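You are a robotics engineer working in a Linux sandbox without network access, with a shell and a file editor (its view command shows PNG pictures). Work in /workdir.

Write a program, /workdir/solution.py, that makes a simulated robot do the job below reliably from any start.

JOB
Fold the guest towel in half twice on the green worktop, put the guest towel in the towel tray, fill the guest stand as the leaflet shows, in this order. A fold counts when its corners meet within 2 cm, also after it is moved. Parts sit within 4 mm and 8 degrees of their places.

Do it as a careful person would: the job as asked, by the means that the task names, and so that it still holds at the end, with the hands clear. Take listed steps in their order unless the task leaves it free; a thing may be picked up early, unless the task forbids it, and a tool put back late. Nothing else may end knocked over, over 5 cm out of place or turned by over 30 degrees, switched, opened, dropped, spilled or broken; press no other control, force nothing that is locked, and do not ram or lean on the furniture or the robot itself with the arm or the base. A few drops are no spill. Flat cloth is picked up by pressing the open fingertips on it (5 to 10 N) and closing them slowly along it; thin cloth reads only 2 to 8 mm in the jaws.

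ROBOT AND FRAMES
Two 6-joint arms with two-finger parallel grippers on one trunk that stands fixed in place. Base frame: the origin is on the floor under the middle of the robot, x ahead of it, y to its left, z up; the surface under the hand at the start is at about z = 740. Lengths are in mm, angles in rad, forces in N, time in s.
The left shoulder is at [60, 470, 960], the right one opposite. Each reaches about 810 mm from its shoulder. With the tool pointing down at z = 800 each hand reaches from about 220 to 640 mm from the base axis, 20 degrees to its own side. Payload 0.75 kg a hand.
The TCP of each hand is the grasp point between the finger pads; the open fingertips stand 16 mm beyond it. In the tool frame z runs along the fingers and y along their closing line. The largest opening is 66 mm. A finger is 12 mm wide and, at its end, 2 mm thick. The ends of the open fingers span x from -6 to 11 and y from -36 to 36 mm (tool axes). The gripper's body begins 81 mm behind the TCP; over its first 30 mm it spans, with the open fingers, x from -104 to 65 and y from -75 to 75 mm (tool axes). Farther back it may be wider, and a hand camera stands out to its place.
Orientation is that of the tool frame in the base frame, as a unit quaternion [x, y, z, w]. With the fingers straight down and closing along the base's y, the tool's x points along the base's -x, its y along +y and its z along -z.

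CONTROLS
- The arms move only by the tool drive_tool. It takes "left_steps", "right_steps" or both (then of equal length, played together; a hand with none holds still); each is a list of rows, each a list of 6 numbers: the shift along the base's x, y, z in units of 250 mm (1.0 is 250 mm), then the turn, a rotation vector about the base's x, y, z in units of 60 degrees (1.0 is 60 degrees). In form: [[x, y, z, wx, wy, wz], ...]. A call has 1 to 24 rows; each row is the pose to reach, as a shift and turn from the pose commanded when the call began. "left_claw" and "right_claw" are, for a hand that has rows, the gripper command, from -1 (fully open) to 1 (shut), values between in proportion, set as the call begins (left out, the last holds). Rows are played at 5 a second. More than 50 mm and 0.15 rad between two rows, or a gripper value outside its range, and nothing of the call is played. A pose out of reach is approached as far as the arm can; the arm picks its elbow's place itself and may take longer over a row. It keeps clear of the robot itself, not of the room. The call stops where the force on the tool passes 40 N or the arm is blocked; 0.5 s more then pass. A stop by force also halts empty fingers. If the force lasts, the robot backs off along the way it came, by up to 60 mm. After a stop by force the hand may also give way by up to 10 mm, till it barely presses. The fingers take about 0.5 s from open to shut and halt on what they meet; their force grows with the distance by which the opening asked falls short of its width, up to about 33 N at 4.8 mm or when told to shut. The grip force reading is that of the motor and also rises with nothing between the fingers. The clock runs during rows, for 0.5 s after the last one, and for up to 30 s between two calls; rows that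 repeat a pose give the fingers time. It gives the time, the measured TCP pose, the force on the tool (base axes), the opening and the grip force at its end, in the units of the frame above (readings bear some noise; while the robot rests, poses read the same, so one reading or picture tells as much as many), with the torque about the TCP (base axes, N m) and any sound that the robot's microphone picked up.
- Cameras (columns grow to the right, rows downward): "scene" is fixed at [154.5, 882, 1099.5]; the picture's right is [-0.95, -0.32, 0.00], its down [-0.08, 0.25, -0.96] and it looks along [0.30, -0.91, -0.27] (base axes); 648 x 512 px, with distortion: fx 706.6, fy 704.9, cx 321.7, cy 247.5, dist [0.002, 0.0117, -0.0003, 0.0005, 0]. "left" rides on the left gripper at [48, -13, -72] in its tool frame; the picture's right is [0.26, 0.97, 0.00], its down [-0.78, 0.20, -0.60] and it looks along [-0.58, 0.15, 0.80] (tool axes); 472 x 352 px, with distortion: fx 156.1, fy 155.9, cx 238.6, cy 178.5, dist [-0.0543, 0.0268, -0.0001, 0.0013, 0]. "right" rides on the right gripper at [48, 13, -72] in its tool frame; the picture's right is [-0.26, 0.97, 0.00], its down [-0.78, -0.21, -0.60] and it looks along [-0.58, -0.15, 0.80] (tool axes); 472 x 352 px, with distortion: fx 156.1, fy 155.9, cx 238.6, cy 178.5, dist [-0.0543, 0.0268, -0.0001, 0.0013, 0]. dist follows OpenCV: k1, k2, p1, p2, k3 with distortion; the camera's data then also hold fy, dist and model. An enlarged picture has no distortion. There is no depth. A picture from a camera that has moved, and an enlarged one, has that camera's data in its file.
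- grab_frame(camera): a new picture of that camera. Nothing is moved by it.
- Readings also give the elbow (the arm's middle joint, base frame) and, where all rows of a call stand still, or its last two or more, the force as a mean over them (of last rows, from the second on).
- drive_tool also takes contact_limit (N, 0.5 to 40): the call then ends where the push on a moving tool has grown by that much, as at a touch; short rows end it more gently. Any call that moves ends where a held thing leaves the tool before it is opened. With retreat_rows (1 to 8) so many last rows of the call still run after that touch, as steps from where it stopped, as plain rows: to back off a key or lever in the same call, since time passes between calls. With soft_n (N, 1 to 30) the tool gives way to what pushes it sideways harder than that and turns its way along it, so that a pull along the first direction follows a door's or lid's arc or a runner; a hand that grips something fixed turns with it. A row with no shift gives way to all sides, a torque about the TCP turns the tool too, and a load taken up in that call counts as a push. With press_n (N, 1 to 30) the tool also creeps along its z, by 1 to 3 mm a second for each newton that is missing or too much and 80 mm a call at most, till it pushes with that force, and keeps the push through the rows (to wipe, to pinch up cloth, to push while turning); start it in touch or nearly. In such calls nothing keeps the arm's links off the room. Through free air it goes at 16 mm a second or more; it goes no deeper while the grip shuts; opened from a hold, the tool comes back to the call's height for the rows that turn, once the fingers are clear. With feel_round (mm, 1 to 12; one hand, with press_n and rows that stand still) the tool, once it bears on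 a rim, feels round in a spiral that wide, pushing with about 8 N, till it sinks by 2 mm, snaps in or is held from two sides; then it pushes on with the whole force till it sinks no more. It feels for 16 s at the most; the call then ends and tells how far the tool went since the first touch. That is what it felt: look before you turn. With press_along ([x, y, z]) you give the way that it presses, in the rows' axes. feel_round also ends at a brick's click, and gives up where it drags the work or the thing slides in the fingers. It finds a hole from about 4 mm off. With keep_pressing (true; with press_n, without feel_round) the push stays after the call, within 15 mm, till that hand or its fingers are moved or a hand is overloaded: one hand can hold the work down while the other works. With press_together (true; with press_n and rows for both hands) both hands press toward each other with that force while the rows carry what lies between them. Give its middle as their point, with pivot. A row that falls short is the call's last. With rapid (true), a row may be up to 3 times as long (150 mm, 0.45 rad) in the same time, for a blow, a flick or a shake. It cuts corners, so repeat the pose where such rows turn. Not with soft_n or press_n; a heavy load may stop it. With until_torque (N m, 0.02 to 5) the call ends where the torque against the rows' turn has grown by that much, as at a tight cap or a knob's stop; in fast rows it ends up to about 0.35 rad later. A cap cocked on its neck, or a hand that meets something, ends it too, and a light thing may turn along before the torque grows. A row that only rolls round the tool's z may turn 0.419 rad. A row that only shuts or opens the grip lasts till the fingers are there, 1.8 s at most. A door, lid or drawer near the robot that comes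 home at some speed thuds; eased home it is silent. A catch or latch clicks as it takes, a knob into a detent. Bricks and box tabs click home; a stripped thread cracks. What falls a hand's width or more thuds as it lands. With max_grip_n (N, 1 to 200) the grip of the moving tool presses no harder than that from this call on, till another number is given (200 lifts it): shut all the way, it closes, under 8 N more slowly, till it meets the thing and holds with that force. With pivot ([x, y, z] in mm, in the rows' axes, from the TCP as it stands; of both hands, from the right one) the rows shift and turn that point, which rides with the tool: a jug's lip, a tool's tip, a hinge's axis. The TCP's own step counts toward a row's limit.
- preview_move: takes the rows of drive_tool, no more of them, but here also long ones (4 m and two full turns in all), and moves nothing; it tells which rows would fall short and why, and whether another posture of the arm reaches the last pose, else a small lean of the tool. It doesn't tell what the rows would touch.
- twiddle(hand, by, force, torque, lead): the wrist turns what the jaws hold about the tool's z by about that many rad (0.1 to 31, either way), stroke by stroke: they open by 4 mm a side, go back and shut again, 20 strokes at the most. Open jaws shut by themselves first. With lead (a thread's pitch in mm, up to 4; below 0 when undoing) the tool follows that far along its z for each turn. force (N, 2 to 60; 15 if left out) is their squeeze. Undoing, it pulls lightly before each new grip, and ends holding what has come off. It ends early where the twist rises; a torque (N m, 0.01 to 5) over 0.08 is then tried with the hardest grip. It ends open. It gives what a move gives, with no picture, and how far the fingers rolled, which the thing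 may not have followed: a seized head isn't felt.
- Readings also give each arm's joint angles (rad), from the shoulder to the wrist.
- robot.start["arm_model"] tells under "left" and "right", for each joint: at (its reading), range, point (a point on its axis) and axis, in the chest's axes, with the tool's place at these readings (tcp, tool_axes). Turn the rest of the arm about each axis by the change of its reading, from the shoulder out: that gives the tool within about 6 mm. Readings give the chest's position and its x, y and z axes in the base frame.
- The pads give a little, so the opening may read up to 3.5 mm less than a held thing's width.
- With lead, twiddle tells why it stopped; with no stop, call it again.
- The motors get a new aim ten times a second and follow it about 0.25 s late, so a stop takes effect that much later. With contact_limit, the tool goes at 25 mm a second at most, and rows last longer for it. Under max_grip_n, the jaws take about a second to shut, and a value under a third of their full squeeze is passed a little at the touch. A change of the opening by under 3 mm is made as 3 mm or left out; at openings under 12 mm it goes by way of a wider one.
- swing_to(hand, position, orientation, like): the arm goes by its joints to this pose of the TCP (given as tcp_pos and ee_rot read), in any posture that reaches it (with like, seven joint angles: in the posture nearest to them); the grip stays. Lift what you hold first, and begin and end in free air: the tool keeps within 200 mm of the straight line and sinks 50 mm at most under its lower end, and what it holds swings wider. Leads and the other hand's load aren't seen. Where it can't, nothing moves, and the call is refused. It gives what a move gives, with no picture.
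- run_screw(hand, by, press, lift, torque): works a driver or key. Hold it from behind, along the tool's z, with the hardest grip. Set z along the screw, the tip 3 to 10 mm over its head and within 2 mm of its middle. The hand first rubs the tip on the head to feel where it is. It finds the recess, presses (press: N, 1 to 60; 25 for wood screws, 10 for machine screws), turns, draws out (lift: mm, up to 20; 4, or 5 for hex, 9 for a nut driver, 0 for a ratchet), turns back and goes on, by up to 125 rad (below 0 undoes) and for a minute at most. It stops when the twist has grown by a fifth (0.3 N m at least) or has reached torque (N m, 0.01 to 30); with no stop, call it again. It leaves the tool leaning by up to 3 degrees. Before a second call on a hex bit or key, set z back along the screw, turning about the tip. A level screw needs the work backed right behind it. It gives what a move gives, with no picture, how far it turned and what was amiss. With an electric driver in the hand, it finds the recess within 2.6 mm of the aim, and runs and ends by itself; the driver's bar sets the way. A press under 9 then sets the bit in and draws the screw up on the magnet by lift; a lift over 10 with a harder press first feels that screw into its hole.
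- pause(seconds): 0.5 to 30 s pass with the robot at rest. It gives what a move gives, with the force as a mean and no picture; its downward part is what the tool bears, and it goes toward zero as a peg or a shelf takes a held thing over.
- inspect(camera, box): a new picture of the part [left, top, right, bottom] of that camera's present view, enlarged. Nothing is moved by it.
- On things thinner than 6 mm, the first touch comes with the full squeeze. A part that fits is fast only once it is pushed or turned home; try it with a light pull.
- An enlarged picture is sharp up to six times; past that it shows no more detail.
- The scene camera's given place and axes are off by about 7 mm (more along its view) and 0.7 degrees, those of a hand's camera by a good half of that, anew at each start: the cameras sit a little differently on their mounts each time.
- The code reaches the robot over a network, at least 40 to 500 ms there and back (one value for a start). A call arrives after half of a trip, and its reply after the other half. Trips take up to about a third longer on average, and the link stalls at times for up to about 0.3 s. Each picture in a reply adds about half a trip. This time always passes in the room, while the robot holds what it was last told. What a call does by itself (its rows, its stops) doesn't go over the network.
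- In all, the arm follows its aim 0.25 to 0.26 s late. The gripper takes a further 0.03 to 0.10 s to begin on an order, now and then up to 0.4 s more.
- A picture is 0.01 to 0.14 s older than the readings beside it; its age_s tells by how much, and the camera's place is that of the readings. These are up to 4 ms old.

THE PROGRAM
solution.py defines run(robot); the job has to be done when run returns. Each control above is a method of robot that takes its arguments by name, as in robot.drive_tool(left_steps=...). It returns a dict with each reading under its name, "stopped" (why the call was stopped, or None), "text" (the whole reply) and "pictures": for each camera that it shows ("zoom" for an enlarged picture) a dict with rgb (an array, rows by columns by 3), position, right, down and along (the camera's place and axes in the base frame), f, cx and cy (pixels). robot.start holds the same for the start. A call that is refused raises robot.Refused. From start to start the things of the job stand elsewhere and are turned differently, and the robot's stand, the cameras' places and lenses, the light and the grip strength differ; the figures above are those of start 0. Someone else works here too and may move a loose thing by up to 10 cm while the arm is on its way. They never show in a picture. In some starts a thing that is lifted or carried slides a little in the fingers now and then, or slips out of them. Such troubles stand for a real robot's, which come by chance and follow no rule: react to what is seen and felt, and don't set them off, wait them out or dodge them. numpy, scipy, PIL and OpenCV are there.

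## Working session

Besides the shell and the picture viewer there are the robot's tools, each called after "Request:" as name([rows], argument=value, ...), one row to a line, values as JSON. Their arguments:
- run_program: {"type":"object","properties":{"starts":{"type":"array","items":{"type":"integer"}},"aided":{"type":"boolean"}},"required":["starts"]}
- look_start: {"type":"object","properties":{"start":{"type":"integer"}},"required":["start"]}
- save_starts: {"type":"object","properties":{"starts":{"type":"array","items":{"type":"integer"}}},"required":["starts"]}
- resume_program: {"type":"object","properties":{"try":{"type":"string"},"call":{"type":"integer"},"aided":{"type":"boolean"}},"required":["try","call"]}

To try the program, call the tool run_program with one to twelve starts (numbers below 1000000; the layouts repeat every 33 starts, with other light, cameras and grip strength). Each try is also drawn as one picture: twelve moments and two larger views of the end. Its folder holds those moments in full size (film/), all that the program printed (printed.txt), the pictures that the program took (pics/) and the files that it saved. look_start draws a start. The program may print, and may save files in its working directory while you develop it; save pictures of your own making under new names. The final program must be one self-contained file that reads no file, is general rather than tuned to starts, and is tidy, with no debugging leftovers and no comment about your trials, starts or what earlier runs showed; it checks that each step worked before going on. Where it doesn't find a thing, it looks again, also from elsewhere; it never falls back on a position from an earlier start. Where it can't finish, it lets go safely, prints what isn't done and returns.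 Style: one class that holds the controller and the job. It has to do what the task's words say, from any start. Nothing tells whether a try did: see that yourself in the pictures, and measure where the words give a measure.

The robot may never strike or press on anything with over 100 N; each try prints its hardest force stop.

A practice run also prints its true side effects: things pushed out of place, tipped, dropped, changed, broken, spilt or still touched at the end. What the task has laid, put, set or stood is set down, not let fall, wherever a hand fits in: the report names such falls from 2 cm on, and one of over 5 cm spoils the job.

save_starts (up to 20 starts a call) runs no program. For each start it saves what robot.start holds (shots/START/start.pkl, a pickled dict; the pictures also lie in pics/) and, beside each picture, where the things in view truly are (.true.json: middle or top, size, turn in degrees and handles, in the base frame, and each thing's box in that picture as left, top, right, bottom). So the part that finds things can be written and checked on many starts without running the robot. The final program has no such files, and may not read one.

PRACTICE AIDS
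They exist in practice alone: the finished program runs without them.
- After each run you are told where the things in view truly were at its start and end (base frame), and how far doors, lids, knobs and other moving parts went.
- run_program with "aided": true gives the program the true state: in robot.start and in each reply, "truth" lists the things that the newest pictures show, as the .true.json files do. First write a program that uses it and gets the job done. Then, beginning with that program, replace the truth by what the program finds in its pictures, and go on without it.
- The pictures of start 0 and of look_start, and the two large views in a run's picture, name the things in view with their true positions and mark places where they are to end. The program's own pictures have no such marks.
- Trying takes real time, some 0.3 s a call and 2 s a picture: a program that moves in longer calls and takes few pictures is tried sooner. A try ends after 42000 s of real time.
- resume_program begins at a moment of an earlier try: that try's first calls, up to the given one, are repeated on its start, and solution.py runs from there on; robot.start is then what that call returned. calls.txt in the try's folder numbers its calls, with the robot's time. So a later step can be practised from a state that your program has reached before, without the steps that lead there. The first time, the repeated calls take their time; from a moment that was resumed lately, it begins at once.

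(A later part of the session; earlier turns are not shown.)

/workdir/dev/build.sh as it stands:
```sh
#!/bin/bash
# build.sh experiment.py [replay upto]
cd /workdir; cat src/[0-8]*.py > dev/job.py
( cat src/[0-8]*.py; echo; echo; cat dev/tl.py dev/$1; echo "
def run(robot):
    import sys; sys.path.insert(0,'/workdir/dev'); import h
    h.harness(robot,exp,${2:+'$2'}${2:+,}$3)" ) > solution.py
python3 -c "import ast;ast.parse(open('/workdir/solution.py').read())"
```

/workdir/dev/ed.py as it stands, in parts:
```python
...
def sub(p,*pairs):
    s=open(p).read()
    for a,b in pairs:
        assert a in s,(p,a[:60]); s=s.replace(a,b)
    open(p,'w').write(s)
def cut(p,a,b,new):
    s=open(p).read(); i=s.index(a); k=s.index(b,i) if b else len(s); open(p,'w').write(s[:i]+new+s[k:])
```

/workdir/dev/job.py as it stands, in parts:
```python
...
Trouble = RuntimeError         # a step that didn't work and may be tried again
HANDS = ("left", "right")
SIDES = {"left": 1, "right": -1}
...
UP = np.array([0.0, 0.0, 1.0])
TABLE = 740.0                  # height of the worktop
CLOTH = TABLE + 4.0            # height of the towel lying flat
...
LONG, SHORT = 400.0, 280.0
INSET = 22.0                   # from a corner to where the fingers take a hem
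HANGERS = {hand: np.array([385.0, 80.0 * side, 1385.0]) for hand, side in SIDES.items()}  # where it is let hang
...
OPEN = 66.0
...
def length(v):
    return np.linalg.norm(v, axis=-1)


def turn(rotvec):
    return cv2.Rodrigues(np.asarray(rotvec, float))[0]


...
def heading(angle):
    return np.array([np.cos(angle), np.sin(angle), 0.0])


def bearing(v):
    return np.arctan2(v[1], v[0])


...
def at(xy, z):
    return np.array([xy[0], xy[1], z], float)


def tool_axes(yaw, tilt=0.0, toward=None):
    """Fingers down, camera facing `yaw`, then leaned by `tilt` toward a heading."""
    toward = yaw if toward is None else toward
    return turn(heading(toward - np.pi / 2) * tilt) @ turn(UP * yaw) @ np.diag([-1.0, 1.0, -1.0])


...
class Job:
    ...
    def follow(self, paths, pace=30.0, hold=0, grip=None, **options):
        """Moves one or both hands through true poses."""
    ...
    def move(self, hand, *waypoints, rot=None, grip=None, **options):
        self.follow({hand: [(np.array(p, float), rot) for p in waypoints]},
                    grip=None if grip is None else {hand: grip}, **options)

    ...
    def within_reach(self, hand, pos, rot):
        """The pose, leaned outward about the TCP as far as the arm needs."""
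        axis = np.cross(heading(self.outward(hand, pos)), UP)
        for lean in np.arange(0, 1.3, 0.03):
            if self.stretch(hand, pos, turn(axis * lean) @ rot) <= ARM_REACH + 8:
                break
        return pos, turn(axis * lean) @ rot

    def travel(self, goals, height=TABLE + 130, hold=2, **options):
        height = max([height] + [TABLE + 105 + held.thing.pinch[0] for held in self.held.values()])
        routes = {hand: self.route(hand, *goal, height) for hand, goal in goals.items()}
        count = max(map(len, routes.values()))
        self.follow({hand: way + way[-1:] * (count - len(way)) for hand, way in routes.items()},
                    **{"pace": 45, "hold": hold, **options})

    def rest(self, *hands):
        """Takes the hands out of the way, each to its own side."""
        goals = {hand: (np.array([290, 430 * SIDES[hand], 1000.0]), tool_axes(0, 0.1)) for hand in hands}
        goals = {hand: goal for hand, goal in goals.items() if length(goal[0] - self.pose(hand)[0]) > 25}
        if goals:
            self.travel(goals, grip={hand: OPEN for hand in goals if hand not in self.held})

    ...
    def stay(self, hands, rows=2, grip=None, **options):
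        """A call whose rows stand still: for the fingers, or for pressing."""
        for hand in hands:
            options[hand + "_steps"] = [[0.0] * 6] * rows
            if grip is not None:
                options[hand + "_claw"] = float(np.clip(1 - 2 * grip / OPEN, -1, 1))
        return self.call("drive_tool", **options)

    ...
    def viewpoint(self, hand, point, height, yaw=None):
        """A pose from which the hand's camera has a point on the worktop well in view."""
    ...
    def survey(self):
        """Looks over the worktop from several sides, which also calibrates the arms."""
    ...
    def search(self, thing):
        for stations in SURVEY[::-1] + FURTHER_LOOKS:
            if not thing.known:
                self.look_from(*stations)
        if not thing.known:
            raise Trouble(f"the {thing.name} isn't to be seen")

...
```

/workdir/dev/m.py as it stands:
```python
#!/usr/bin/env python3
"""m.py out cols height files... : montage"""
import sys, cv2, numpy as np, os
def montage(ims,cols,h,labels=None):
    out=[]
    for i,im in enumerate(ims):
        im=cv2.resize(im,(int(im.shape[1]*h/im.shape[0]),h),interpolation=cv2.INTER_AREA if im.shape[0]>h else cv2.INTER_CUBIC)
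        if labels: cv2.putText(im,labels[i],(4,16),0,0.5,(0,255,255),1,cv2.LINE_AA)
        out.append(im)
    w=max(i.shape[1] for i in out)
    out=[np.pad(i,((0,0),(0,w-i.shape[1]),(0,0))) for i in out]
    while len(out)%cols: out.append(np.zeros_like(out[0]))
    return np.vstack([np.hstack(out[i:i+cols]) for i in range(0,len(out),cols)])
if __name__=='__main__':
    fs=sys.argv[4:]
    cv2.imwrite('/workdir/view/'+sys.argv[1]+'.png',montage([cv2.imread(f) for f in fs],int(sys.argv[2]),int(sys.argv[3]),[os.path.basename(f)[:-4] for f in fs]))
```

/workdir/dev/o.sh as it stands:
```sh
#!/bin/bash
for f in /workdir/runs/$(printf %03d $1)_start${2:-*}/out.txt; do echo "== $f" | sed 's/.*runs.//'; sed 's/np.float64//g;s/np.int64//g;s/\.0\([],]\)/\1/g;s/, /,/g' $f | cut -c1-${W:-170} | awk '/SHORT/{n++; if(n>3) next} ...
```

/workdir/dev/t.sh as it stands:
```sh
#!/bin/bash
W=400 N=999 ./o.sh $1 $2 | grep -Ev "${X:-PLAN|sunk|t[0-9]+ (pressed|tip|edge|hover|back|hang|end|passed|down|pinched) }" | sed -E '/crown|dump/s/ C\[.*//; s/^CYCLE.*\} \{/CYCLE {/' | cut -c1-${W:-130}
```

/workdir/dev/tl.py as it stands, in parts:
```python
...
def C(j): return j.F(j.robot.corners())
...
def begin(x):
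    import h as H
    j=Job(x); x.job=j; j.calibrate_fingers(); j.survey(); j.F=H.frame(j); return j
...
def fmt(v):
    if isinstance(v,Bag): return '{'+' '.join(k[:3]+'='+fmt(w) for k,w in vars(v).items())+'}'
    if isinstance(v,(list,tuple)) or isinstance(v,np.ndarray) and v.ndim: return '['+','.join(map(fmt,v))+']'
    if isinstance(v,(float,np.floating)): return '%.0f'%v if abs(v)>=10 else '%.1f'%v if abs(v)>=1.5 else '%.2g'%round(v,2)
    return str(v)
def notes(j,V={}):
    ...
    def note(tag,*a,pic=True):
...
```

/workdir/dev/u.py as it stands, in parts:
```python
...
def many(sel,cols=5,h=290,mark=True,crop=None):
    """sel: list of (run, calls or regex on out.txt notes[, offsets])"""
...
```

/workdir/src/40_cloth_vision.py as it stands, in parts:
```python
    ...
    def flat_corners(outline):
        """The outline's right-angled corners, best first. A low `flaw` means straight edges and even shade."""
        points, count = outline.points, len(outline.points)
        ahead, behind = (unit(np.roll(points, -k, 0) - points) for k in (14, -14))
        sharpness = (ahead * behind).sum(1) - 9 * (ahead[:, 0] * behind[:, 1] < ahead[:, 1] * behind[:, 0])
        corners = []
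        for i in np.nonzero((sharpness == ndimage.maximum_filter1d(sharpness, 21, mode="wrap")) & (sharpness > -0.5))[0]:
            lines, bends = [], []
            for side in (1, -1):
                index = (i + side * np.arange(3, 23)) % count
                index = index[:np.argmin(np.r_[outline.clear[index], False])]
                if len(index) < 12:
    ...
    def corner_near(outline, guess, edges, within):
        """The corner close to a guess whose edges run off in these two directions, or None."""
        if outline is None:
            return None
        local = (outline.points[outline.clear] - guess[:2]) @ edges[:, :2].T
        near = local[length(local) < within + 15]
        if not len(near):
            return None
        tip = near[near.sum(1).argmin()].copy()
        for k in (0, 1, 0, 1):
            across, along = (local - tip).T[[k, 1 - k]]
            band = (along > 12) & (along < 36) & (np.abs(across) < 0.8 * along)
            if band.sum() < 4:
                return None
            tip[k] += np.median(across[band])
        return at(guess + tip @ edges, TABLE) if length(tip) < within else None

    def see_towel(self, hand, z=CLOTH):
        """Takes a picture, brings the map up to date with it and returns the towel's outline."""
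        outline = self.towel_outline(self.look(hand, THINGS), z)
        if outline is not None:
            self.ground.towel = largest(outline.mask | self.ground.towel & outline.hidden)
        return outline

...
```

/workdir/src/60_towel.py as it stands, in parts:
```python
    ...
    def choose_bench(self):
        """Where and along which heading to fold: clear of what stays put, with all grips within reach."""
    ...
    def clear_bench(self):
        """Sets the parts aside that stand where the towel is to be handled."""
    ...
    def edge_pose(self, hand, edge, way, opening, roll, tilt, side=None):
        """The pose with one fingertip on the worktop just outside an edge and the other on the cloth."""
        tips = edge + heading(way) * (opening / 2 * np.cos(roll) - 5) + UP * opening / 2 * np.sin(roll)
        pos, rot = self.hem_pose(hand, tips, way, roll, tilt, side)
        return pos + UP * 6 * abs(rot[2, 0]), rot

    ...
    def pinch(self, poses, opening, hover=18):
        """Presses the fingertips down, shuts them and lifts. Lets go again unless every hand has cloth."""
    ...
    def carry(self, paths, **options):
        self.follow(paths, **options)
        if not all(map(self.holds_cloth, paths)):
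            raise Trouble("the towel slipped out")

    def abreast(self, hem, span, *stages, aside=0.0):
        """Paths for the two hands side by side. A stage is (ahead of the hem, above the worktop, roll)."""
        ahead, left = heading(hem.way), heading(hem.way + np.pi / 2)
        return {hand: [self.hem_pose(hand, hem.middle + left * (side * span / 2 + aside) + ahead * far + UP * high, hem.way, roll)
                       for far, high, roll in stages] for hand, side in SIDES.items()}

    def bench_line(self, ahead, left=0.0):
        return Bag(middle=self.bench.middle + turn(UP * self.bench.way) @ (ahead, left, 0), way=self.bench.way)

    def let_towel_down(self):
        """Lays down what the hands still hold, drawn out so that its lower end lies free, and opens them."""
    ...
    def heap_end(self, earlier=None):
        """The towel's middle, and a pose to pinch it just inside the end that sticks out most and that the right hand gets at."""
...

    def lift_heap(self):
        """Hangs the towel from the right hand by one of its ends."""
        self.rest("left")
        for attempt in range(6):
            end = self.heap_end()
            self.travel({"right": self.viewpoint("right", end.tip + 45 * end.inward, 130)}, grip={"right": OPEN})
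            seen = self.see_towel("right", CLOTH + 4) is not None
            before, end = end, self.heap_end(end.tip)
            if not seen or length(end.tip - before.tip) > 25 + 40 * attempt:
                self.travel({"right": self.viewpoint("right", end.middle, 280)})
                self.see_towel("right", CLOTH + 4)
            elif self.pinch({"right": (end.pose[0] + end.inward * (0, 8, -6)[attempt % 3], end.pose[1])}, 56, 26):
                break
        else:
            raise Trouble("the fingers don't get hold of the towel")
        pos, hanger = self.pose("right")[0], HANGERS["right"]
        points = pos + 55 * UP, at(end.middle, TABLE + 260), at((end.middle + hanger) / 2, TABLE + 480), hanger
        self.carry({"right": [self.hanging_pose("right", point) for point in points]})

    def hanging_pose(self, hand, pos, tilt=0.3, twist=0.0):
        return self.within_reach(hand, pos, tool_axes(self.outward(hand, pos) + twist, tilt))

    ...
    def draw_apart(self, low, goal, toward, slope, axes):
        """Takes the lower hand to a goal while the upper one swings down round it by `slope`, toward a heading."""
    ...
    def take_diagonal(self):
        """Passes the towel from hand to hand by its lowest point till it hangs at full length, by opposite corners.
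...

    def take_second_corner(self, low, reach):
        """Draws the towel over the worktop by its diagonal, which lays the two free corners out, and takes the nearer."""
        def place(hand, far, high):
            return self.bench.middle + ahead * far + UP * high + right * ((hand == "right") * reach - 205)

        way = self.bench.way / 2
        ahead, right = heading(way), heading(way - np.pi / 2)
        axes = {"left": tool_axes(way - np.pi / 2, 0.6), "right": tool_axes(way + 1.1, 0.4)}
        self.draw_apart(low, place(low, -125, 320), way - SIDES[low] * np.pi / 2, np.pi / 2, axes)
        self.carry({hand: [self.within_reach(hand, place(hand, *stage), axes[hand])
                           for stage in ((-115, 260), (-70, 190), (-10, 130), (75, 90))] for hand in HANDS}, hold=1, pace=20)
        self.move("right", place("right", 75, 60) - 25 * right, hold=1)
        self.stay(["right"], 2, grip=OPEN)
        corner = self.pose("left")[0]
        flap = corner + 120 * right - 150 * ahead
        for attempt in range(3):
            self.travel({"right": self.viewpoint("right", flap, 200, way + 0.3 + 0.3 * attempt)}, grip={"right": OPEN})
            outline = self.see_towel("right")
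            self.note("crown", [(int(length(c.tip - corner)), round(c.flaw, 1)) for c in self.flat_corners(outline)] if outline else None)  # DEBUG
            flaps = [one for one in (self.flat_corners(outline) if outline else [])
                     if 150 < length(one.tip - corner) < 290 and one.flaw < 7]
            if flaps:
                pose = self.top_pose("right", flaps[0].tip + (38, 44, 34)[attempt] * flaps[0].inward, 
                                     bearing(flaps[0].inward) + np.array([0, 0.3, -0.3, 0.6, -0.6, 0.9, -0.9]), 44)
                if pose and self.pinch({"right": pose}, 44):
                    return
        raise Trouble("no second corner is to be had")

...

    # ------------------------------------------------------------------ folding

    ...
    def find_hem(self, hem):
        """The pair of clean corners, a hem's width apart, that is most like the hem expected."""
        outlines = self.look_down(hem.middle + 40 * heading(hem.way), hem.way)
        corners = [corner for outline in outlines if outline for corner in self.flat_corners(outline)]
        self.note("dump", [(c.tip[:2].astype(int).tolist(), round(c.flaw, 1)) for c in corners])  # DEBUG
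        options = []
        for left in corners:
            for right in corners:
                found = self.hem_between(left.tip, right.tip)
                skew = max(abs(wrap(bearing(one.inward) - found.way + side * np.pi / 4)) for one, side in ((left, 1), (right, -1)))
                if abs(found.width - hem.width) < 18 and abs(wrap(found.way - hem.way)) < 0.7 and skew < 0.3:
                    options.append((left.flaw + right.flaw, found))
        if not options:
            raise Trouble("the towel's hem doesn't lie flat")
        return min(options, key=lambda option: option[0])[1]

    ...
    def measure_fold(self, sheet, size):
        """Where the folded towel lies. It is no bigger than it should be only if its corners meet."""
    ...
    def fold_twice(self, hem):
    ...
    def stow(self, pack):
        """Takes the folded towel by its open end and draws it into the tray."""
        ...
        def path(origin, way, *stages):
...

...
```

Request:
run_program(starts=[9,11,16,20,22,27], aided=true)

```text
start 9: the program ran to its end; ended at 636 s after 439 calls; force stops 0; side effects: none; picture: runs/035_start9/film.png
truly, at the start (base frame, mm): guest towel middle [425.0, -11.0, 763.0], its own corners [[348.0, -53.0, 743.0], [455.0, -65.0, 743.0], [570.0, 9.0, 743.0], [355.0, -37.0, 795.0]], 23% lying open; green worktop top [599.0, 62.0, 740.0], turned -85.0 degrees; cotton pot middle [483.0, 235.0, 761.0], turned -11.0 degrees; guest tumbler middle [287.0, 378.0, 776.0], turned 170.0 degrees; wrapped guest soap middle [588.0, 115.0, 754.0], turned -43.0 degrees; blue miniature middle [361.0, 644.0, 777.0], turned -116.0 degrees; yellow miniature middle [417.0, 362.0, 777.0], turned 41.0 degrees; red miniature middle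 [298.0, 447.0, 777.0], turned -108.0 degrees; purple miniature middle [384.0, 115.0, 777.0], turned 126.0 degrees; pot lid middle [387.0, 234.0, 747.0], turned 164.0 degrees; tumbler cover middle [290.0, 261.0, 747.0], turned -11.0 degrees; guest stand middle [510.0, 401.0, 751.0], turned -85.0 degrees; leaflet middle [727.0, 257.0, 873.0], turned -84.0 degrees; towel tray middle [599.0, -330.0, 752.0], turned -94.0 degrees
truly, at the end (base frame, mm): guest towel middle [583.0, -327.0, 756.0], its own corners [[485.0, -385.0, 747.0], [486.0, -382.0, 771.0], [489.0, -395.0, 759.0], [485.0, -391.0, 753.0]], 27% lying open; green worktop top [599.0, 62.0, 740.0], turned -85.0 degrees; towel tray top [599.0, -330.0, 744.0], turned -94.0 degrees; cotton pot middle [363.0, 488.0, 761.0], turned -23.0 degrees; guest tumbler middle [287.0, 378.0, 776.0], turned 170.0 degrees; wrapped guest soap middle [621.0, 552.0, 754.0], turned -85.0 degrees; blue miniature middle [361.0, 644.0, 777.0], turned -116.0 degrees; yellow miniature middle [417.0, 362.0, 777.0], turned 41.0 degrees; red miniature middle [298.0, 447.0, 777.0], turned -108.0 degrees; purple miniature middle [363.0, 410.0, 777.0], turned 171.0 degrees; pot lid middle [387.0, 234.0, 747.0], turned 164.0 degrees; tumbler cover middle [290.0, 261.0, 747.0], turned -11.0 degrees; guest stand middle [510.0, 401.0, 751.0], turned -85.0 degrees; towel tray middle [599.0, -330.0, 752.0], turned -94.0 degrees

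start 11: the program ran to its end; ended at 661 s after 440 calls; force stops 0; side effects: none; picture: runs/035_start11/film.png
truly, at the start (base frame, mm): guest towel middle [455.0, -232.0, 763.0], its own corners [[379.0, -270.0, 743.0], [483.0, -289.0, 743.0], [603.0, -215.0, 743.0], [380.0, -254.0, 790.0]], 23% lying open; green worktop top [581.0, -127.0, 740.0], turned -86.0 degrees; towel tray top [491.0, -546.0, 744.0], turned -70.0 degrees; cotton pot middle [451.0, 58.0, 761.0], turned -103.0 degrees; guest tumbler middle [285.0, 246.0, 776.0], turned -112.0 degrees; wrapped guest soap middle [535.0, -4.0, 754.0], turned -176.0 degrees; blue miniature middle [374.0, 165.0, 777.0], turned 96.0 degrees; yellow miniature middle [301.0, 129.0, 777.0], turned 121.0 degrees; red miniature middle [329.0, 373.0, 777.0], turned 120.0 degrees; purple miniature middle [585.0, 258.0, 777.0], turned -4.0 degrees; pot lid middle [312.0, -13.0, 747.0], turned 48.0 degrees; tumbler cover middle [436.0, -48.0, 747.0], turned -152.0 degrees; guest stand middle [496.0, 212.0, 751.0], turned -86.0 degrees; towel tray middle [491.0, -546.0, 752.0], turned -70.0 degrees
truly, at the end (base frame, mm): guest towel middle [426.0, -159.0, 756.0], its own corners [[428.0, -160.0, 756.0], [487.0, -58.0, 766.0], [302.0, -106.0, 774.0], [398.0, -294.0, 744.0]], 35% lying open; green worktop top [581.0, -127.0, 740.0], turned -86.0 degrees; towel tray top [491.0, -546.0, 744.0], turned -70.0 degrees; cotton pot middle [246.0, 94.0, 761.0], turned -62.0 degrees; guest tumbler middle [285.0, 246.0, 776.0], turned -112.0 degrees; wrapped guest soap middle [423.0, 380.0, 754.0], turned -86.0 degrees; blue miniature middle [376.0, 268.0, 777.0], turned 85.0 degrees; yellow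 miniature middle [247.0, 176.0, 777.0], turned 150.0 degrees; red miniature middle [329.0, 373.0, 777.0], turned 120.0 degrees; purple miniature middle [585.0, 258.0, 777.0], turned -4.0 degrees; pot lid middle [358.0, 189.0, 747.0], turned 159.0 degrees; tumbler cover middle [247.0, 363.0, 747.0], turned 163.0 degrees; towel tray middle [491.0, -546.0, 752.0], turned -70.0 degrees; guest stand middle [496.0, 212.0, 751.0], turned -86.0 degrees

start 16: the program ran to its end; ended at 723 s after 394 calls; force stops 0; side effects: none; picture: runs/035_start16/film.png
truly, at the start (base frame, mm): guest towel middle [438.0, -134.0, 763.0], its own corners [[367.0, -145.0, 743.0], [453.0, -197.0, 743.0], [588.0, -155.0, 743.0], [362.0, -130.0, 798.0]], 24% lying open; green worktop top [596.0, -40.0, 740.0], turned -85.0 degrees; towel tray top [528.0, -316.0, 744.0], turned -61.0 degrees; cotton pot middle [272.0, 243.0, 761.0], turned 170.0 degrees; guest tumbler middle [397.0, 102.0, 776.0], turned -1.0 degrees; wrapped guest soap middle [470.0, 88.0, 754.0], turned 9.0 degrees; blue miniature middle [424.0, 459.0, 777.0], turned -171.0 degrees; yellow miniature middle [419.0, 510.0, 777.0], turned -125.0 degrees; red miniature middle [356.0, 329.0, 777.0], turned 113.0 degrees; purple miniature middle [587.0, 69.0, 777.0], turned -65.0 degrees; pot lid middle [381.0, 173.0, 747.0], turned 91.0 degrees; tumbler cover middle [326.0, -32.0, 747.0], turned 53.0 degrees; guest stand middle [506.0, 299.0, 751.0], turned -85.0 degrees
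truly, at the end (base frame, mm): guest towel middle [433.0, -44.0, 756.0], its own corners [[447.0, -8.0, 743.0], [502.0, -31.0, 795.0], [306.0, -71.0, 747.0], [404.0, -170.0, 743.0]], 33% lying open; green worktop top [596.0, -40.0, 740.0], turned -85.0 degrees; towel tray top [528.0, -316.0, 744.0], turned -61.0 degrees; cotton pot middle [272.0, 243.0, 761.0], turned 170.0 degrees; guest tumbler middle [362.0, 412.0, 776.0], turned 36.0 degrees; wrapped guest soap middle [250.0, 332.0, 754.0], turned 95.0 degrees; blue miniature middle [424.0, 459.0, 777.0], turned -171.0 degrees; yellow miniature middle [419.0, 510.0, 777.0], turned -125.0 degrees; red miniature middle [356.0, 329.0, 777.0], turned 113.0 degrees; pot lid middle [296.0, 474.0, 747.0], turned -2.0 degrees; guest stand middle [506.0, 299.0, 751.0], turned -85.0 degrees; towel tray middle [528.0, -316.0, 752.0], turned -61.0 degrees

start 20: the program ran to its end; ended at 565 s after 372 calls; force stops 0; side effects: none; picture: runs/035_start20/film.png
truly, at the start (base frame, mm): guest towel middle [469.0, -204.0, 764.0], its own corners [[388.0, -224.0, 743.0], [489.0, -262.0, 743.0], [616.0, -225.0, 743.0], [389.0, -213.0, 785.0]], 24% lying open; green worktop top [620.0, -96.0, 740.0], turned -88.0 degrees; towel tray top [458.0, -529.0, 744.0], turned -60.0 degrees; cotton pot middle [438.0, 123.0, 761.0], turned 90.0 degrees; guest tumbler middle [415.0, 489.0, 776.0], turned 128.0 degrees; wrapped guest soap middle [497.0, -18.0, 754.0], turned 111.0 degrees; blue miniature middle [581.0, 95.0, 777.0], turned 58.0 degrees; yellow miniature middle [301.0, 198.0, 777.0], turned 155.0 degrees; red miniature middle [587.0, -28.0, 777.0], turned 24.0 degrees; purple miniature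 middle [507.0, 394.0, 777.0], turned -176.0 degrees; pot lid middle [313.0, -21.0, 747.0], turned -16.0 degrees; tumbler cover middle [395.0, 7.0, 747.0], turned -88.0 degrees; guest stand middle [546.0, 247.0, 751.0], turned -88.0 degrees
truly, at the end (base frame, mm): guest towel middle [468.0, -138.0, 756.0], its own corners [[362.0, -204.0, 745.0], [515.0, -240.0, 743.0], [459.0, -64.0, 751.0], [479.0, -26.0, 746.0]], 33% lying open; green worktop top [620.0, -96.0, 740.0], turned -88.0 degrees; towel tray top [458.0, -529.0, 744.0], turned -60.0 degrees; cotton pot middle [375.0, 219.0, 761.0], turned 37.0 degrees; guest tumbler middle [415.0, 489.0, 776.0], turned 128.0 degrees; wrapped guest soap middle [278.0, 427.0, 754.0], turned 92.0 degrees; blue miniature middle [424.0, 332.0, 777.0], turned 107.0 degrees; red miniature middle [600.0, -388.0, 777.0], turned 27.0 degrees; purple miniature middle [507.0, 394.0, 777.0], turned -176.0 degrees; pot lid middle [359.0, 379.0, 747.0], turned 30.0 degrees; tumbler cover middle [282.0, 315.0, 747.0], turned -114.0 degrees; towel tray middle [458.0, -529.0, 752.0], turned -60.0 degrees; guest stand middle [546.0, 247.0, 751.0], turned -88.0 degrees

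start 22: the program ran to its end; ended at 961 s after 668 calls; force stops 0; side effects: none; picture: runs/035_start22/film.png
truly, at the start (base frame, mm): guest towel middle [554.0, -132.0, 763.0], its own corners [[465.0, -115.0, 743.0], [542.0, -193.0, 743.0], [678.0, -213.0, 743.0], [486.0, -97.0, 793.0]], 23% lying open; green worktop top [624.0, -76.0, 740.0], turned -92.0 degrees; towel tray top [551.0, -359.0, 744.0], turned -106.0 degrees; cotton pot middle [370.0, 375.0, 761.0], turned -173.0 degrees; guest tumbler middle [583.0, 463.0, 776.0], turned -114.0 degrees; wrapped guest soap middle [379.0, -13.0, 754.0], turned 127.0 degrees; blue miniature middle [562.0, 58.0, 777.0], turned 40.0 degrees; yellow miniature middle [436.0, 280.0, 777.0], turned -137.0 degrees; red miniature middle [442.0, 355.0, 777.0], turned 14.0 degrees; purple miniature middle [303.0, 103.0, 777.0], turned 53.0 degrees; pot lid middle [411.0, 156.0, 747.0], turned 170.0 degrees; tumbler cover middle [312.0, 211.0, 747.0], turned -9.0 degrees; guest stand middle [574.0, 271.0, 751.0], turned -92.0 degrees; towel tray middle [551.0, -359.0, 752.0], turned -106.0 degrees
truly, at the end (base frame, mm): guest towel middle [489.0, -41.0, 759.0], its own corners [[447.0, -20.0, 743.0], [501.0, 22.0, 776.0], [321.0, -45.0, 743.0], [436.0, -100.0, 743.0]], 31% lying open; green worktop top [624.0, -76.0, 740.0], turned -92.0 degrees; towel tray top [551.0, -359.0, 744.0], turned -106.0 degrees; cotton pot middle [370.0, 375.0, 761.0], turned -173.0 degrees; guest tumbler middle [583.0, 463.0, 776.0], turned -114.0 degrees; wrapped guest soap middle [316.0, 448.0, 754.0], turned 88.0 degrees; blue miniature middle [474.0, 415.0, 777.0], turned 49.0 degrees; yellow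 miniature middle [436.0, 280.0, 777.0], turned -137.0 degrees; red miniature middle [442.0, 355.0, 777.0], turned 14.0 degrees; purple miniature middle [320.0, 319.0, 777.0], turned 114.0 degrees; pot lid middle [414.0, 464.0, 747.0], turned 165.0 degrees; tumbler cover middle [312.0, 211.0, 747.0], turned -9.0 degrees; towel tray middle [551.0, -359.0, 752.0], turned -106.0 degrees; guest stand middle [574.0, 271.0, 751.0], turned -92.0 degrees

start 27: the program ran to its end; ended at 251 s after 174 calls; force stops 0; side effects: none; picture: runs/035_start27/film.png
truly, at the start (base frame, mm): guest towel middle [418.0, -149.0, 764.0], its own corners [[341.0, -111.0, 743.0], [392.0, -206.0, 743.0], [522.0, -256.0, 743.0], [354.0, -103.0, 791.0]], 23% lying open; green worktop top [578.0, -87.0, 740.0], turned -96.0 degrees; towel tray top [472.0, -442.0, 744.0], turned -108.0 degrees; cotton pot middle [620.0, 466.0, 761.0], turned -72.0 degrees; guest tumbler middle [345.0, 269.0, 776.0], turned -156.0 degrees; wrapped guest soap middle [559.0, 4.0, 754.0], turned -57.0 degrees; blue miniature middle [352.0, 169.0, 777.0], turned -125.0 degrees; yellow miniature middle [459.0, 312.0, 777.0], turned 4.0 degrees; red miniature middle [436.0, 197.0, 777.0], turned -157.0 degrees; purple miniature middle [382.0, 356.0, 777.0], turned -27.0 degrees; pot lid middle [518.0, 115.0, 747.0], turned 161.0 degrees; tumbler cover middle [619.0, 89.0, 747.0], turned 135.0 degrees; guest stand middle [553.0, 262.0, 751.0], turned -96.0 degrees
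truly, at the end (base frame, mm): guest towel middle [476.0, -68.0, 751.0], its own corners [[511.0, -25.0, 755.0], [603.0, -9.0, 743.0], [333.0, -149.0, 743.0], [441.0, -259.0, 743.0]], 54% lying open; green worktop top [578.0, -87.0, 740.0], turned -96.0 degrees; towel tray top [472.0, -442.0, 744.0], turned -108.0 degrees; cotton pot middle [620.0, 466.0, 761.0], turned -72.0 degrees; guest tumbler middle [345.0, 269.0, 776.0], turned -156.0 degrees; wrapped guest soap middle [442.0, 413.0, 754.0], turned -96.0 degrees; blue miniature middle [300.0, 205.0, 777.0], turned -150.0 degrees; yellow miniature middle [459.0, 312.0, 777.0], turned 4.0 degrees; red miniature middle [428.0, 252.0, 777.0], turned -141.0 degrees; purple miniature middle [382.0, 356.0, 777.0], turned -27.0 degrees; pot lid middle [299.0, 349.0, 747.0], turned 172.0 degrees; tumbler cover middle [619.0, 89.0, 747.0], turned 135.0 degrees; towel tray middle [472.0, -442.0, 752.0], turned -108.0 degrees; guest stand middle [553.0, 262.0, 751.0], turned -96.0 degrees
```

```bash
cd /workdir/dev; ./t.sh 35 | grep -v CYCLE | sed -E 's/(dump .{60}).*/\1/; s/\{mid.*siz/{siz/' | cut -c1-120 | head -170
```

```text
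035_start11/out.txt
186 t270 took 372 l1.9{0:[11,1,-1]} r7.4{2:[-24,1,35]}
204 t298 took 441 l1.9{0:[9,1,-3]} r2.6{2:[6,-1,2]}
212 t315 crown [[235,2.9],[344,3.5],[122,5]]
232 t352 dump [[[414,-233],3.5],[[582,-226],12],[[449,24],12],[[415,-235],
TROUBLE 232 the towel's hem doesn't lie flat
277 t415 took 360 l2.2{3:[12,1,-0]} r7.4{1:[48,-22,-38]}
295 t439 took 439 l2.2{3:[11,-0,-2]} r0{1:[20,-16,60]}
310 t456 took 437 l2.2{3:[12,-3,-5]} r2.6{1:[10,-1,6]}
318 t474 crown [[365,2.6],[131,4.8]]
321 t477 crown [[364,2.2],[128,4.7]]
324 t479 crown [[123,4.6]]
TROUBLE 324 no second corner is to be had
372 t556 took 336 l0{1:[8,0,-21]} r11{3:[27,47,5]}
387 t575 took 333 l1.6{1:[8,-0,-6]} r11{3:[27,50,3]}
404 t596 took 459 l1.6{1:[5,-0,-5]} r0.3{3:[-2,0,3]}
419 t615 took 439 l1.3{1:[5,-3,-8]} r1.9{3:[12,-1,-7]}
427 t633 crown [[356,2.6],[130,3.3]]
430 t635 crown [[355,2.6],[128,3.3]]
433 t638 crown [[354,2.2],[123,3.6]]
TROUBLE 433 no second corner is to be had
[440 t661 r1768] end
035_start16/out.txt
144 t250 took 417 l2.2{0:[13,-1,-14]} r6.5{2:[-11,-34,46]}
162 t279 took 457 l2.2{0:[-3,-4,-12]} r0{}
177 t301 took 437 l1.9{0:[-1,-5,-17]} r2.2{2:[13,-2,8]}
185 t320 crown [[359,2.6],[210,3.3],[129,11]]
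  STOP 195 row 5 (right hand): the held thing left the tool; the commanded 
TROUBLE 195 stopped in row 5 (right hand): the held thing left the tool; the commanded pose is now the measured one
241 t429 took 388 l1.4{2:[10,1,-23]} r6.5{0:[32,23,-4]}
259 t458 took 441 l1.4{2:[-9,-2,-22]} r1.1{0:[17,-1,-7]}
266 t476 crown [[235,2.1],[363,3.1],[139,7.1]]
288 t521 dump [[[550,159],3.1],[[433,-198],3.5],[[345,60],4.3],[[432,-202]
TROUBLE 310 the lower corners don't lie flat
357 t646 took 279 l2.2{1:[2,0,12],2:[23,42,-12]} r7.3{}
374 t674 took 434 l2.2{1:[-1,-3,13]} r2.2{3:[19,-0,-8]}
381 t692 crown [[352,2.6],[135,5.3]]
384 t696 crown [[352,1.9],[129,3.7]]
387 t699 crown [[352,1.7],[125,4.4]]
TROUBLE 387 no second corner is to be had
[394 t722 r1832] end
035_start20/out.txt
160 t226 took 417 l2.5{0:[7,-4,26]} r8.6{2:[-11,-43,25]}
178 t250 took 467 l2.3{0:[8,1,24]} r0{2:[2,-33,54]}
193 t267 took 425 l2.0{0:[7,-4,21]} r2.7{2:[25,1,30]}
201 t284 crown [[131,2.1],[214,2.5],[386,2.8],[96,6.1],[470,6.4]]
  STOP 212 row 18 (right hand): the held thing left the tool; the commanded
TROUBLE 212 stopped in row 18 (right hand): the held thing left the tool; the commanded pose is now the measured one
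256 t373 took 416 l2.9{0:[7,1,-3]} r2.7{2:[7,-56,-14]}
264 t390 crown [[202,1.9],[371,2.6],[461,6.2],[147,6.2]]
286 t429 dump [[[461,-211],3.1],[[488,39],8.8],[[614,55],10],[[462,-216],3
TROUBLE 286 the towel's hem doesn't lie flat
333 t496 took 338 l2.2{3:[8,1,10]} r15{1:[27,-16,1]}
351 t520 took 447 l2.2{3:[9,-1,11]} r2.5{1:[28,2,32]}
359 t537 crown [[377,2],[123,2.6]]
362 t539 crown [[376,1.5],[121,1.9],[491,13]]
365 t542 crown [[117,1.6]]
TROUBLE 365 no second corner is to be had
[372 t564 r1488] end
035_start22/out.txt
138 t199 took 397 l1.5{0:[5,-4,0]} r7.8{2:[28,-42,40]}
156 t223 took 425 l1.3{0:[1,0,-0]} r2.5{2:[19,-1,9]}
163 t239 crown [[247,2.7],[366,3.3],[133,4.2],[90,12]]
183 t277 dump [[[324,57],1.7],[[552,135],2.5],[[409,-208],3.2],[[636,-156]
221 t323 sheet {siz=[204,301] fil=0.93} C[[-96,147,3],[-87,-132,3],[-88,-139,9],[-99,136,8]]
259 t369 sheet {siz=[156,201] fil=0.96} C[[82,-90,29],[80,-89,3],[89,-96,8],[102,-88,14]]
304 t438 took 234 l0{1:[-2,-32,66]} r8.7{0:[-7,-18,21],2:[-7,-22,44],3:[-22,-20,27]}
319 t458 took 288 l3.0{} r8.0{0:[-8,-15,23],3:[-21,-14,32]}
339 t485 took 283 l3.0{} r2.3{0:[14,1,-0],3:[2,-1,-32]}
362 t514 took 278 l1.7{} r2.3{0:[16,-2,-3],3:[-15,-4,-33]}
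382 t541 took 294 l1.5{} r2.3{0:[9,1,-3],3:[-22,-17,-23]}
399 t568 took 439 l3.0{2:[6,-2,21]} r2.3{0:[11,-1,-7]}
407 t585 crown [[238,2.3],[117,5.5]]
  STOP 413 row 4 (right hand): the held thing left the tool; the commanded 
416 t601 missed  l3.0{2:[6,-1,22]} r0{3:[38,16,39]}
422 t608 crown [[226,1.9],[112,5.8]]
442 t642 dump [[[348,68],1.9],[[403,-205],4.4],[[619,-164],11],[[579,114],
478 t686 sheet {siz=[200,304] fil=0.93} C[[-80,-133,10],[-93,143,10],[-96,148,5],[-87,-131,3]]
516 t731 sheet {siz=[151,201] fil=0.97} C[[80,-104,8],[87,-94,16],[72,-97,26],[79,-99,3]]
562 t802 took 180 l7.4{} r9.9{0:[-21,-12,39],1:[-23,-8,24],2:[-13,-8,22],3:[-16,-6,47]}
585 t832 took 213 l7.0{} r0{0:[-34,21,18],1:[-22,23,8],2:[-29,38,6]}
600 t856 took 180 l7.0{} r2.9{1:[-29,12,-65],3:[6,2,1]}
617 t879 took 455 l0{1:[5,9,19]} r2.7{3:[8,-2,-2]}
632 t898 took 434 l0{1:[13,-3,-46]} r2.7{3:[5,0,-1]}
647 t917 took 438 l2.1{1:[18,-1,-24]} r2.7{3:[3,-4,-2]}
655 t934 crown [[154,4.2],[333,9.2],[91,12]]
658 t937 crown [[150,4.1],[334,9.8],[93,13]]
661 t940 crown [[145,4.5],[335,9.6]]
TROUBLE 661 no second corner is to be had
[668 t961 r3013] end
035_start27/out.txt
125 t172 took 403 l3.4{0:[8,2,10]} r4.4{2:[3,-54,21]}
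133 t188 crown [[360,3.2],[129,3.5],[134,5],[449,8.3],[104,9.3]]
136 t190 crown [[360,3],[128,3.4],[130,3.7],[447,8.8],[353,12]]
139 t193 crown [[123,2.9],[359,3.1],[130,3.8],[352,11]]
TROUBLE 139 no second corner is to be had
TROUBLE 158 there is no way to move the tumbler cover
TROUBLE 172 there is no way to move the tumbler cover
[174 t251 r460] end
035_start9/out.txt
103 t145 took 403 l2.4{0:[2,-3,17]} r4.9{2:[0,-47,42]}
110 t160 crown [[226,2.2],[364,3],[469,7.7],[177,12]]
  STOP 116 row 4 (right hand): the held thing left the tool; the commanded 
119 t175 missed  l2.4{0:[3,-0,16]} r0{1:[45,8,24]}
125 t182 crown [[214,2],[357,2.6],[157,7.9],[424,9]]
145 t219 dump [[[662,-30],4.1],[[442,-154],12],[[656,98],23]]
TROUBLE 145 the towel's hem doesn't lie flat
  SHORT 173 ['r(row 18: the arm is stretched; short by 11.0 mm and 0.0 rad)']
191 t284 took 334 l2.1{3:[-7,-2,-1]} r8.4{}
209 t307 took 434 l2.1{3:[-7,-1,-1]} r2.4{1:[18,-0,-10]}
216 t322 crown [[352,2.2]]
219 t324 crown [[353,2.2],[156,5.6]]
222 t327 crown [[352,2.2],[144,4.7]]
TROUBLE 222 no second corner is to be had
  SHORT 259 ['r(row 16: the arm is stretched; short by 10.0 mm and 0.017 rad)']
280 t414 took 209 l2.4{1:[13,-2,6]} r14{}
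297 t436 took 431 l2.4{1:[9,-1,1]} r0{3:[13,1,-44]}
312 t458 took 430 l2.4{1:[9,-2,0]} r2.1{3:[14,-0,-26]}
319 t473 crown [[229,1.8],[367,3.7]]
339 t505 dump [[[296,62],2.2],[[452,-163],4.1],[[512,204],7],[[450,-166],2
375 t545 sheet {siz=[203,297] fil=0.93} C[[-85,-139,3],[-78,125,2],[-96,127,20],[-81,-146,10]]
413 t589 sheet {siz=[148,199] fil=0.98} C[[74,-102,3],[64,-97,28],[76,-101,16],[77,-105,9]]
427 t612 lift  C[[66,-21,240],[51,27,279],[70,0,271],[66,-22,246]]
430 t618 over  C[[29,-450,186],[24,-472,242],[12,-464,216],[25,-448,190]]
438 t632 stowed {siz=[204,144] fil=0.97} [606,-325,740] C[[-150,-357,7],[-148,-355,31],[-152,-368,19],[-1
[439 t636 r2030] end
```

```bash
cd /workdir/dev; python3 -c "
from u import *
many([('35_11',[212,318,427]),('35_16',[185,266,381]),('35_20',[201,264,359]),('35_22',[163,407,655]),('35_27',[133]),('35_9',[110,216,319]),('35_11','edge'),('35_20','edge'),('35_9','edge')],5,280)"
```

```text
(no output)
```

View /workdir/view/a.png

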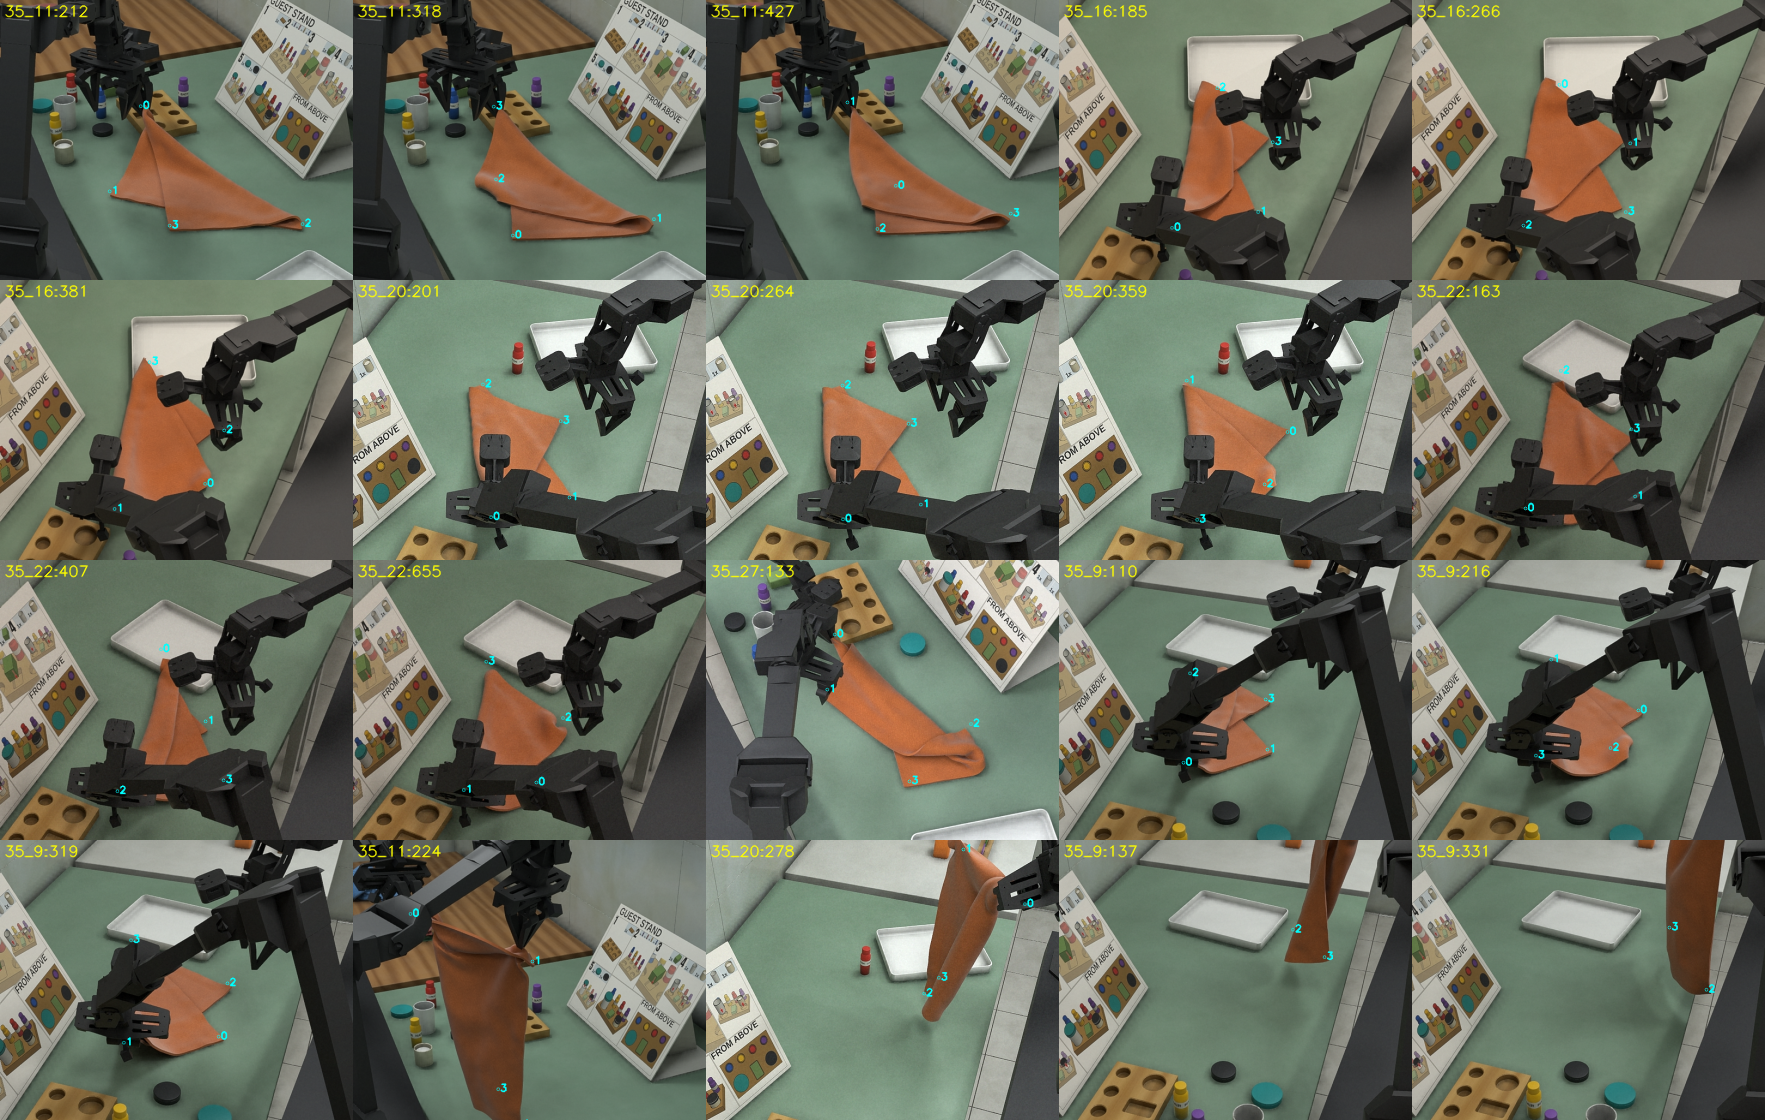

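```bash
cd /workdir/dev; cat > /tmp/e.py <<'EOF'
import sys; sys.path.insert(0,'/workdir/dev')
from ed import *
cut('60_towel.py','    def lift_heap','    def hanging_pose','''    def take_heap(self):
        """The right hand takes the towel, however it lies, by one of its ends. Returns the towel's middle."""
        self.rest("left")
        for attempt in range(6):
            end = self.heap_end()
            self.travel({"right": self.viewpoint("right", end.tip + 45 * end.inward, 130)}, grip={"right": OPEN})
            seen = self.see_towel("right", CLOTH + 4) is not None
            before, end = end, self.heap_end(end.tip)
            if not seen or length(end.tip - before.tip) > 25 + 40 * attempt:
                self.travel({"right": self.viewpoint("right", end.middle, 280)})
                self.see_towel("right", CLOTH + 4)
            elif self.pinch({"right": (end.pose[0] + end.inward * (0, 8, -6)[attempt % 3], end.pose[1])}, 56, 26):
                return end.middle
        raise Trouble("the fingers don't get hold of the towel")

    def hang_up(self, middle):
        """The right hand lifts the towel over its middle, so that it sweeps over nothing, till it hangs free."""
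        pos, hanger = self.pose("right")[0], HANGERS["right"]
        points = pos + 55 * UP, at(middle, TABLE + 260), at((middle + hanger) / 2, TABLE + 480), hanger
        self.carry({"right": [self.hanging_pose("right", point) for point in points]})

''')
cut('60_towel.py','    def take_second_corner','    # ------------------------------------------------------------------ folding','''    def lay_diagonal(self, low, reach):
        """Draws the towel over the worktop by its diagonal, which lays the two free corners out. The right hand lets go."""
        def place(hand, far, high):
            return self.bench.middle + ahead * far + UP * high + right * ((hand == "right") * reach - 205)

        way = self.bench.way / 2
        ahead, right = heading(way), heading(way - np.pi / 2)
        axes = {"left": tool_axes(way - np.pi / 2, 0.6), "right": tool_axes(way + 1.1, 0.4)}
        self.draw_apart(low, place(low, -135, 320), way - SIDES[low] * np.pi / 2, np.pi / 2, axes)
        self.carry({hand: [self.within_reach(hand, place(hand, *stage), axes[hand])
                           for stage in ((-130, 265), (-45, 215), (15, 155), (75, 90))] for hand in HANDS}, hold=1, pace=20)
        self.move("right", place("right", 75, 60) - 25 * right, hold=1)
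        self.stay(["right"], 2, grip=OPEN)

    def take_free_corner(self):
        """The right hand takes the flat corner nearest to the one in the left hand. Returns how far apart they lay."""
        way, held = self.bench.way / 2, self.pose("left")[0]
        for attempt in range(3):
            view = self.viewpoint("right", held + turn(UP * way) @ (-150, -140, 0), 200, way + 0.3 + 0.3 * attempt)
            self.travel({"right": view}, grip={"right": OPEN})
            corners = self.flat_corners(self.see_towel("right"))
            self.note("crown", [(int(length(c.tip - held)), round(c.flaw, 1)) for c in corners])  # DEBUG
            corners = [one for one in corners if 180 < length(one.tip - held) < LONG and one.flaw < 5
                       and one.inward @ heading(way) > 0.5]
            if corners:
                corner = min(corners, key=lambda one: length(one.tip - held))
                across = bearing(corner.inward) - np.pi / 4
                pose = self.edge_pose("right", corner.tip + INSET * heading(across + np.pi / 2), across, 40, 0.1, 0.35)
                if self.pinch({"right": pose}, 40):
                    return length(corner.tip - held)
        raise Trouble("no second corner is to be had")

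    def spread_out(self):
        """Hangs the towel by the two corners and lays its lower half out flat."""
        line, span = self.bench_line(-110), 228
        rising = self.abreast(line, span, (130, 200, 0), (-70, 425, 0))
        rising["right"][0] = self.abreast(line, 90, (20, 180, 0))["right"][0]
        self.carry(rising, hold=4)
        self.note("edge")  # DEBUG
        stages = (-70, 405, 0), (25, 367, 0), (110, 320, 0), (215, 170, 0), (225, 90, 0), (210, 35, 0)
        self.carry(self.abreast(line, span, *stages), pace=20, hold=1)
        self.stay(HANDS, 2, grip=50)
        self.follow(self.abreast(line, span, (190, 100, 0)))

    def open_out(self):
        """Gets the towel to lie with one short hem flat. Returns where that should be."""
        middle = self.take_heap()
        for _ in range(3):
            self.hang_up(middle)
            self.lay_diagonal(*self.take_diagonal())
            if self.take_free_corner() < SHORT + 10:
                self.spread_out()
                return Bag(**vars(self.bench_line(-90)), width=SHORT)
            self.stay(["left"], 2, grip=OPEN)
            self.rest("left")
            middle = self.bench.middle
        raise Trouble("the towel doesn't open out")

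''')
sub('40_cloth_vision.py',('''        points, count = outline.points, len(outline.points)
''','''        if outline is None:
            return []
        points, count = outline.points, len(outline.points)
'''))
sub('60_towel.py',('for outline in outlines if outline for corner','for outline in outlines for corner'))
EOF
python3 /tmp/e.py; cat > w2.py <<'EOF'
def exp(x):
    j=begin(x); vs=[dict(sense=-1,roll=-0.2,bite=38,aside=-6)]*3
    j.bench=j.choose_bench(); notes(j); j.clear_bench()
    for k,V in enumerate(vs):
        try:
            notes(j,V)
            if k: j.survey()
            print('CYCLE',V,fmt(j.bench))
            p=j.fold_twice(j.open_out())
            if k==len(vs)-1: j.stow(p)
            else: j.measure_fold(p,(140,200))
        except Trouble as t:
            print('TROUBLE',len(x.log),t); j.let_towel_down(); j.note('down')
    j.rest(*HANDS)
EOF
./build.sh w2.py; cat > tt.sh <<'EOF'
#!/bin/bash
# one line per cycle
W=400 ./t.sh $1 $2 | python3 -c "
import sys,re
for l in sys.stdin:
    l=l.rstrip()
    if 'out.txt' in l: print('\n'+l.split('/')[0],end='')
    elif l.startswith('CYCLE'): print('\n  ',end='')
    elif m:=re.search(r'took (\d+) l([\d.]+).* r([\d.]+)',l): print('%s%s'%(m[1],'x' if min(float(m[2]),float(m[3]))<0.6 else ''),end=' ')
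    elif m:=re.search(r'(\d+) t\d+ crown (.*)',l): print('cr@'+m[1],[a for a,b in eval(m[2]) if a>180 and b<5],end=' ')
    elif m:=re.search(r'(\d+) t\d+ (dump|missed)',l): print(m[2]+'@'+m[1],end=' ')
    elif m:=re.search(r'(\d+) t\d+ (sheet|stowed).*siz=(\S+) fil=([\d.]+).* C(\[.*)',l):
        import numpy as np; C=np.array(eval(m[5]))[:,:2]; d=np.linalg.norm(C[:,None]-C,axis=2)
        print(m[2][:2]+'@'+m[1],m[3],'e%d'%(d.max() if d.max()<150 else max(d[0,3],d[1,2])),end=' ')
    elif 'STOP' in l: print('STOP@'+l.split()[1]+('slip'+l[l.index('(')+1] if 'left the tool' in l else l[10:70]),end=' ')
    elif l.startswith('TROUBLE'): print('' if 'stopped in' in l else '!'+l[8:50],end=' ')
    elif 'SHORT' in l: print('S@'+l.split()[1],end=' ')
    elif not re.search(r' (lift|over|end)\b',l): print('\n',l[:150],end='')
print()"
EOF
chmod +x tt.sh; ./tt.sh 35 16; W=200 N=999 ./o.sh 35 16 | sed -n '/288 t/,/TROUBLE 310/p' | cut -c1-150
```

```text
035_start16
  417 457x 437 cr@185 [359, 210] STOP@195slipr  
  388 441 cr@266 [235, 363] dump@288 !310 the lower corners don't lie flat 
  279 434 cr@381 [352] cr@384 [352] cr@387 [352] !387 no second corner is to be had 
288 t521 dump [[[550,159],3.1],[[433,-198],3.5],[[345,60],4.3],[[432,-202],2.2],[[338,77],6.9],[[648,-99],8.2],[[446,171],15]] C[[-81,-144,3],[-19,119
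292 t527 hover [[-36,131],[-84,-141]] C[[-81,-144,3],[-19,119,3],[62,120,20],[70,-128,10]]
296 t535 pressed [[-0.2,-1,-1.1],[0.3,0.3,-0.6]]
301 t539 pinched  l4.3{1:[7,1,15]} r3.8{0:[21,2,11]}
304 t548 hang  C[[-168,-150,409],[-177,113,398],[-164,155,58],[-156,-117,37]]
310 t559 back [None,None] C[[-33,-145,65],[-27,118,66],[-43,194,4],[-65,-83,3]]
TROUBLE 310 the lower corners don't lie flat
```

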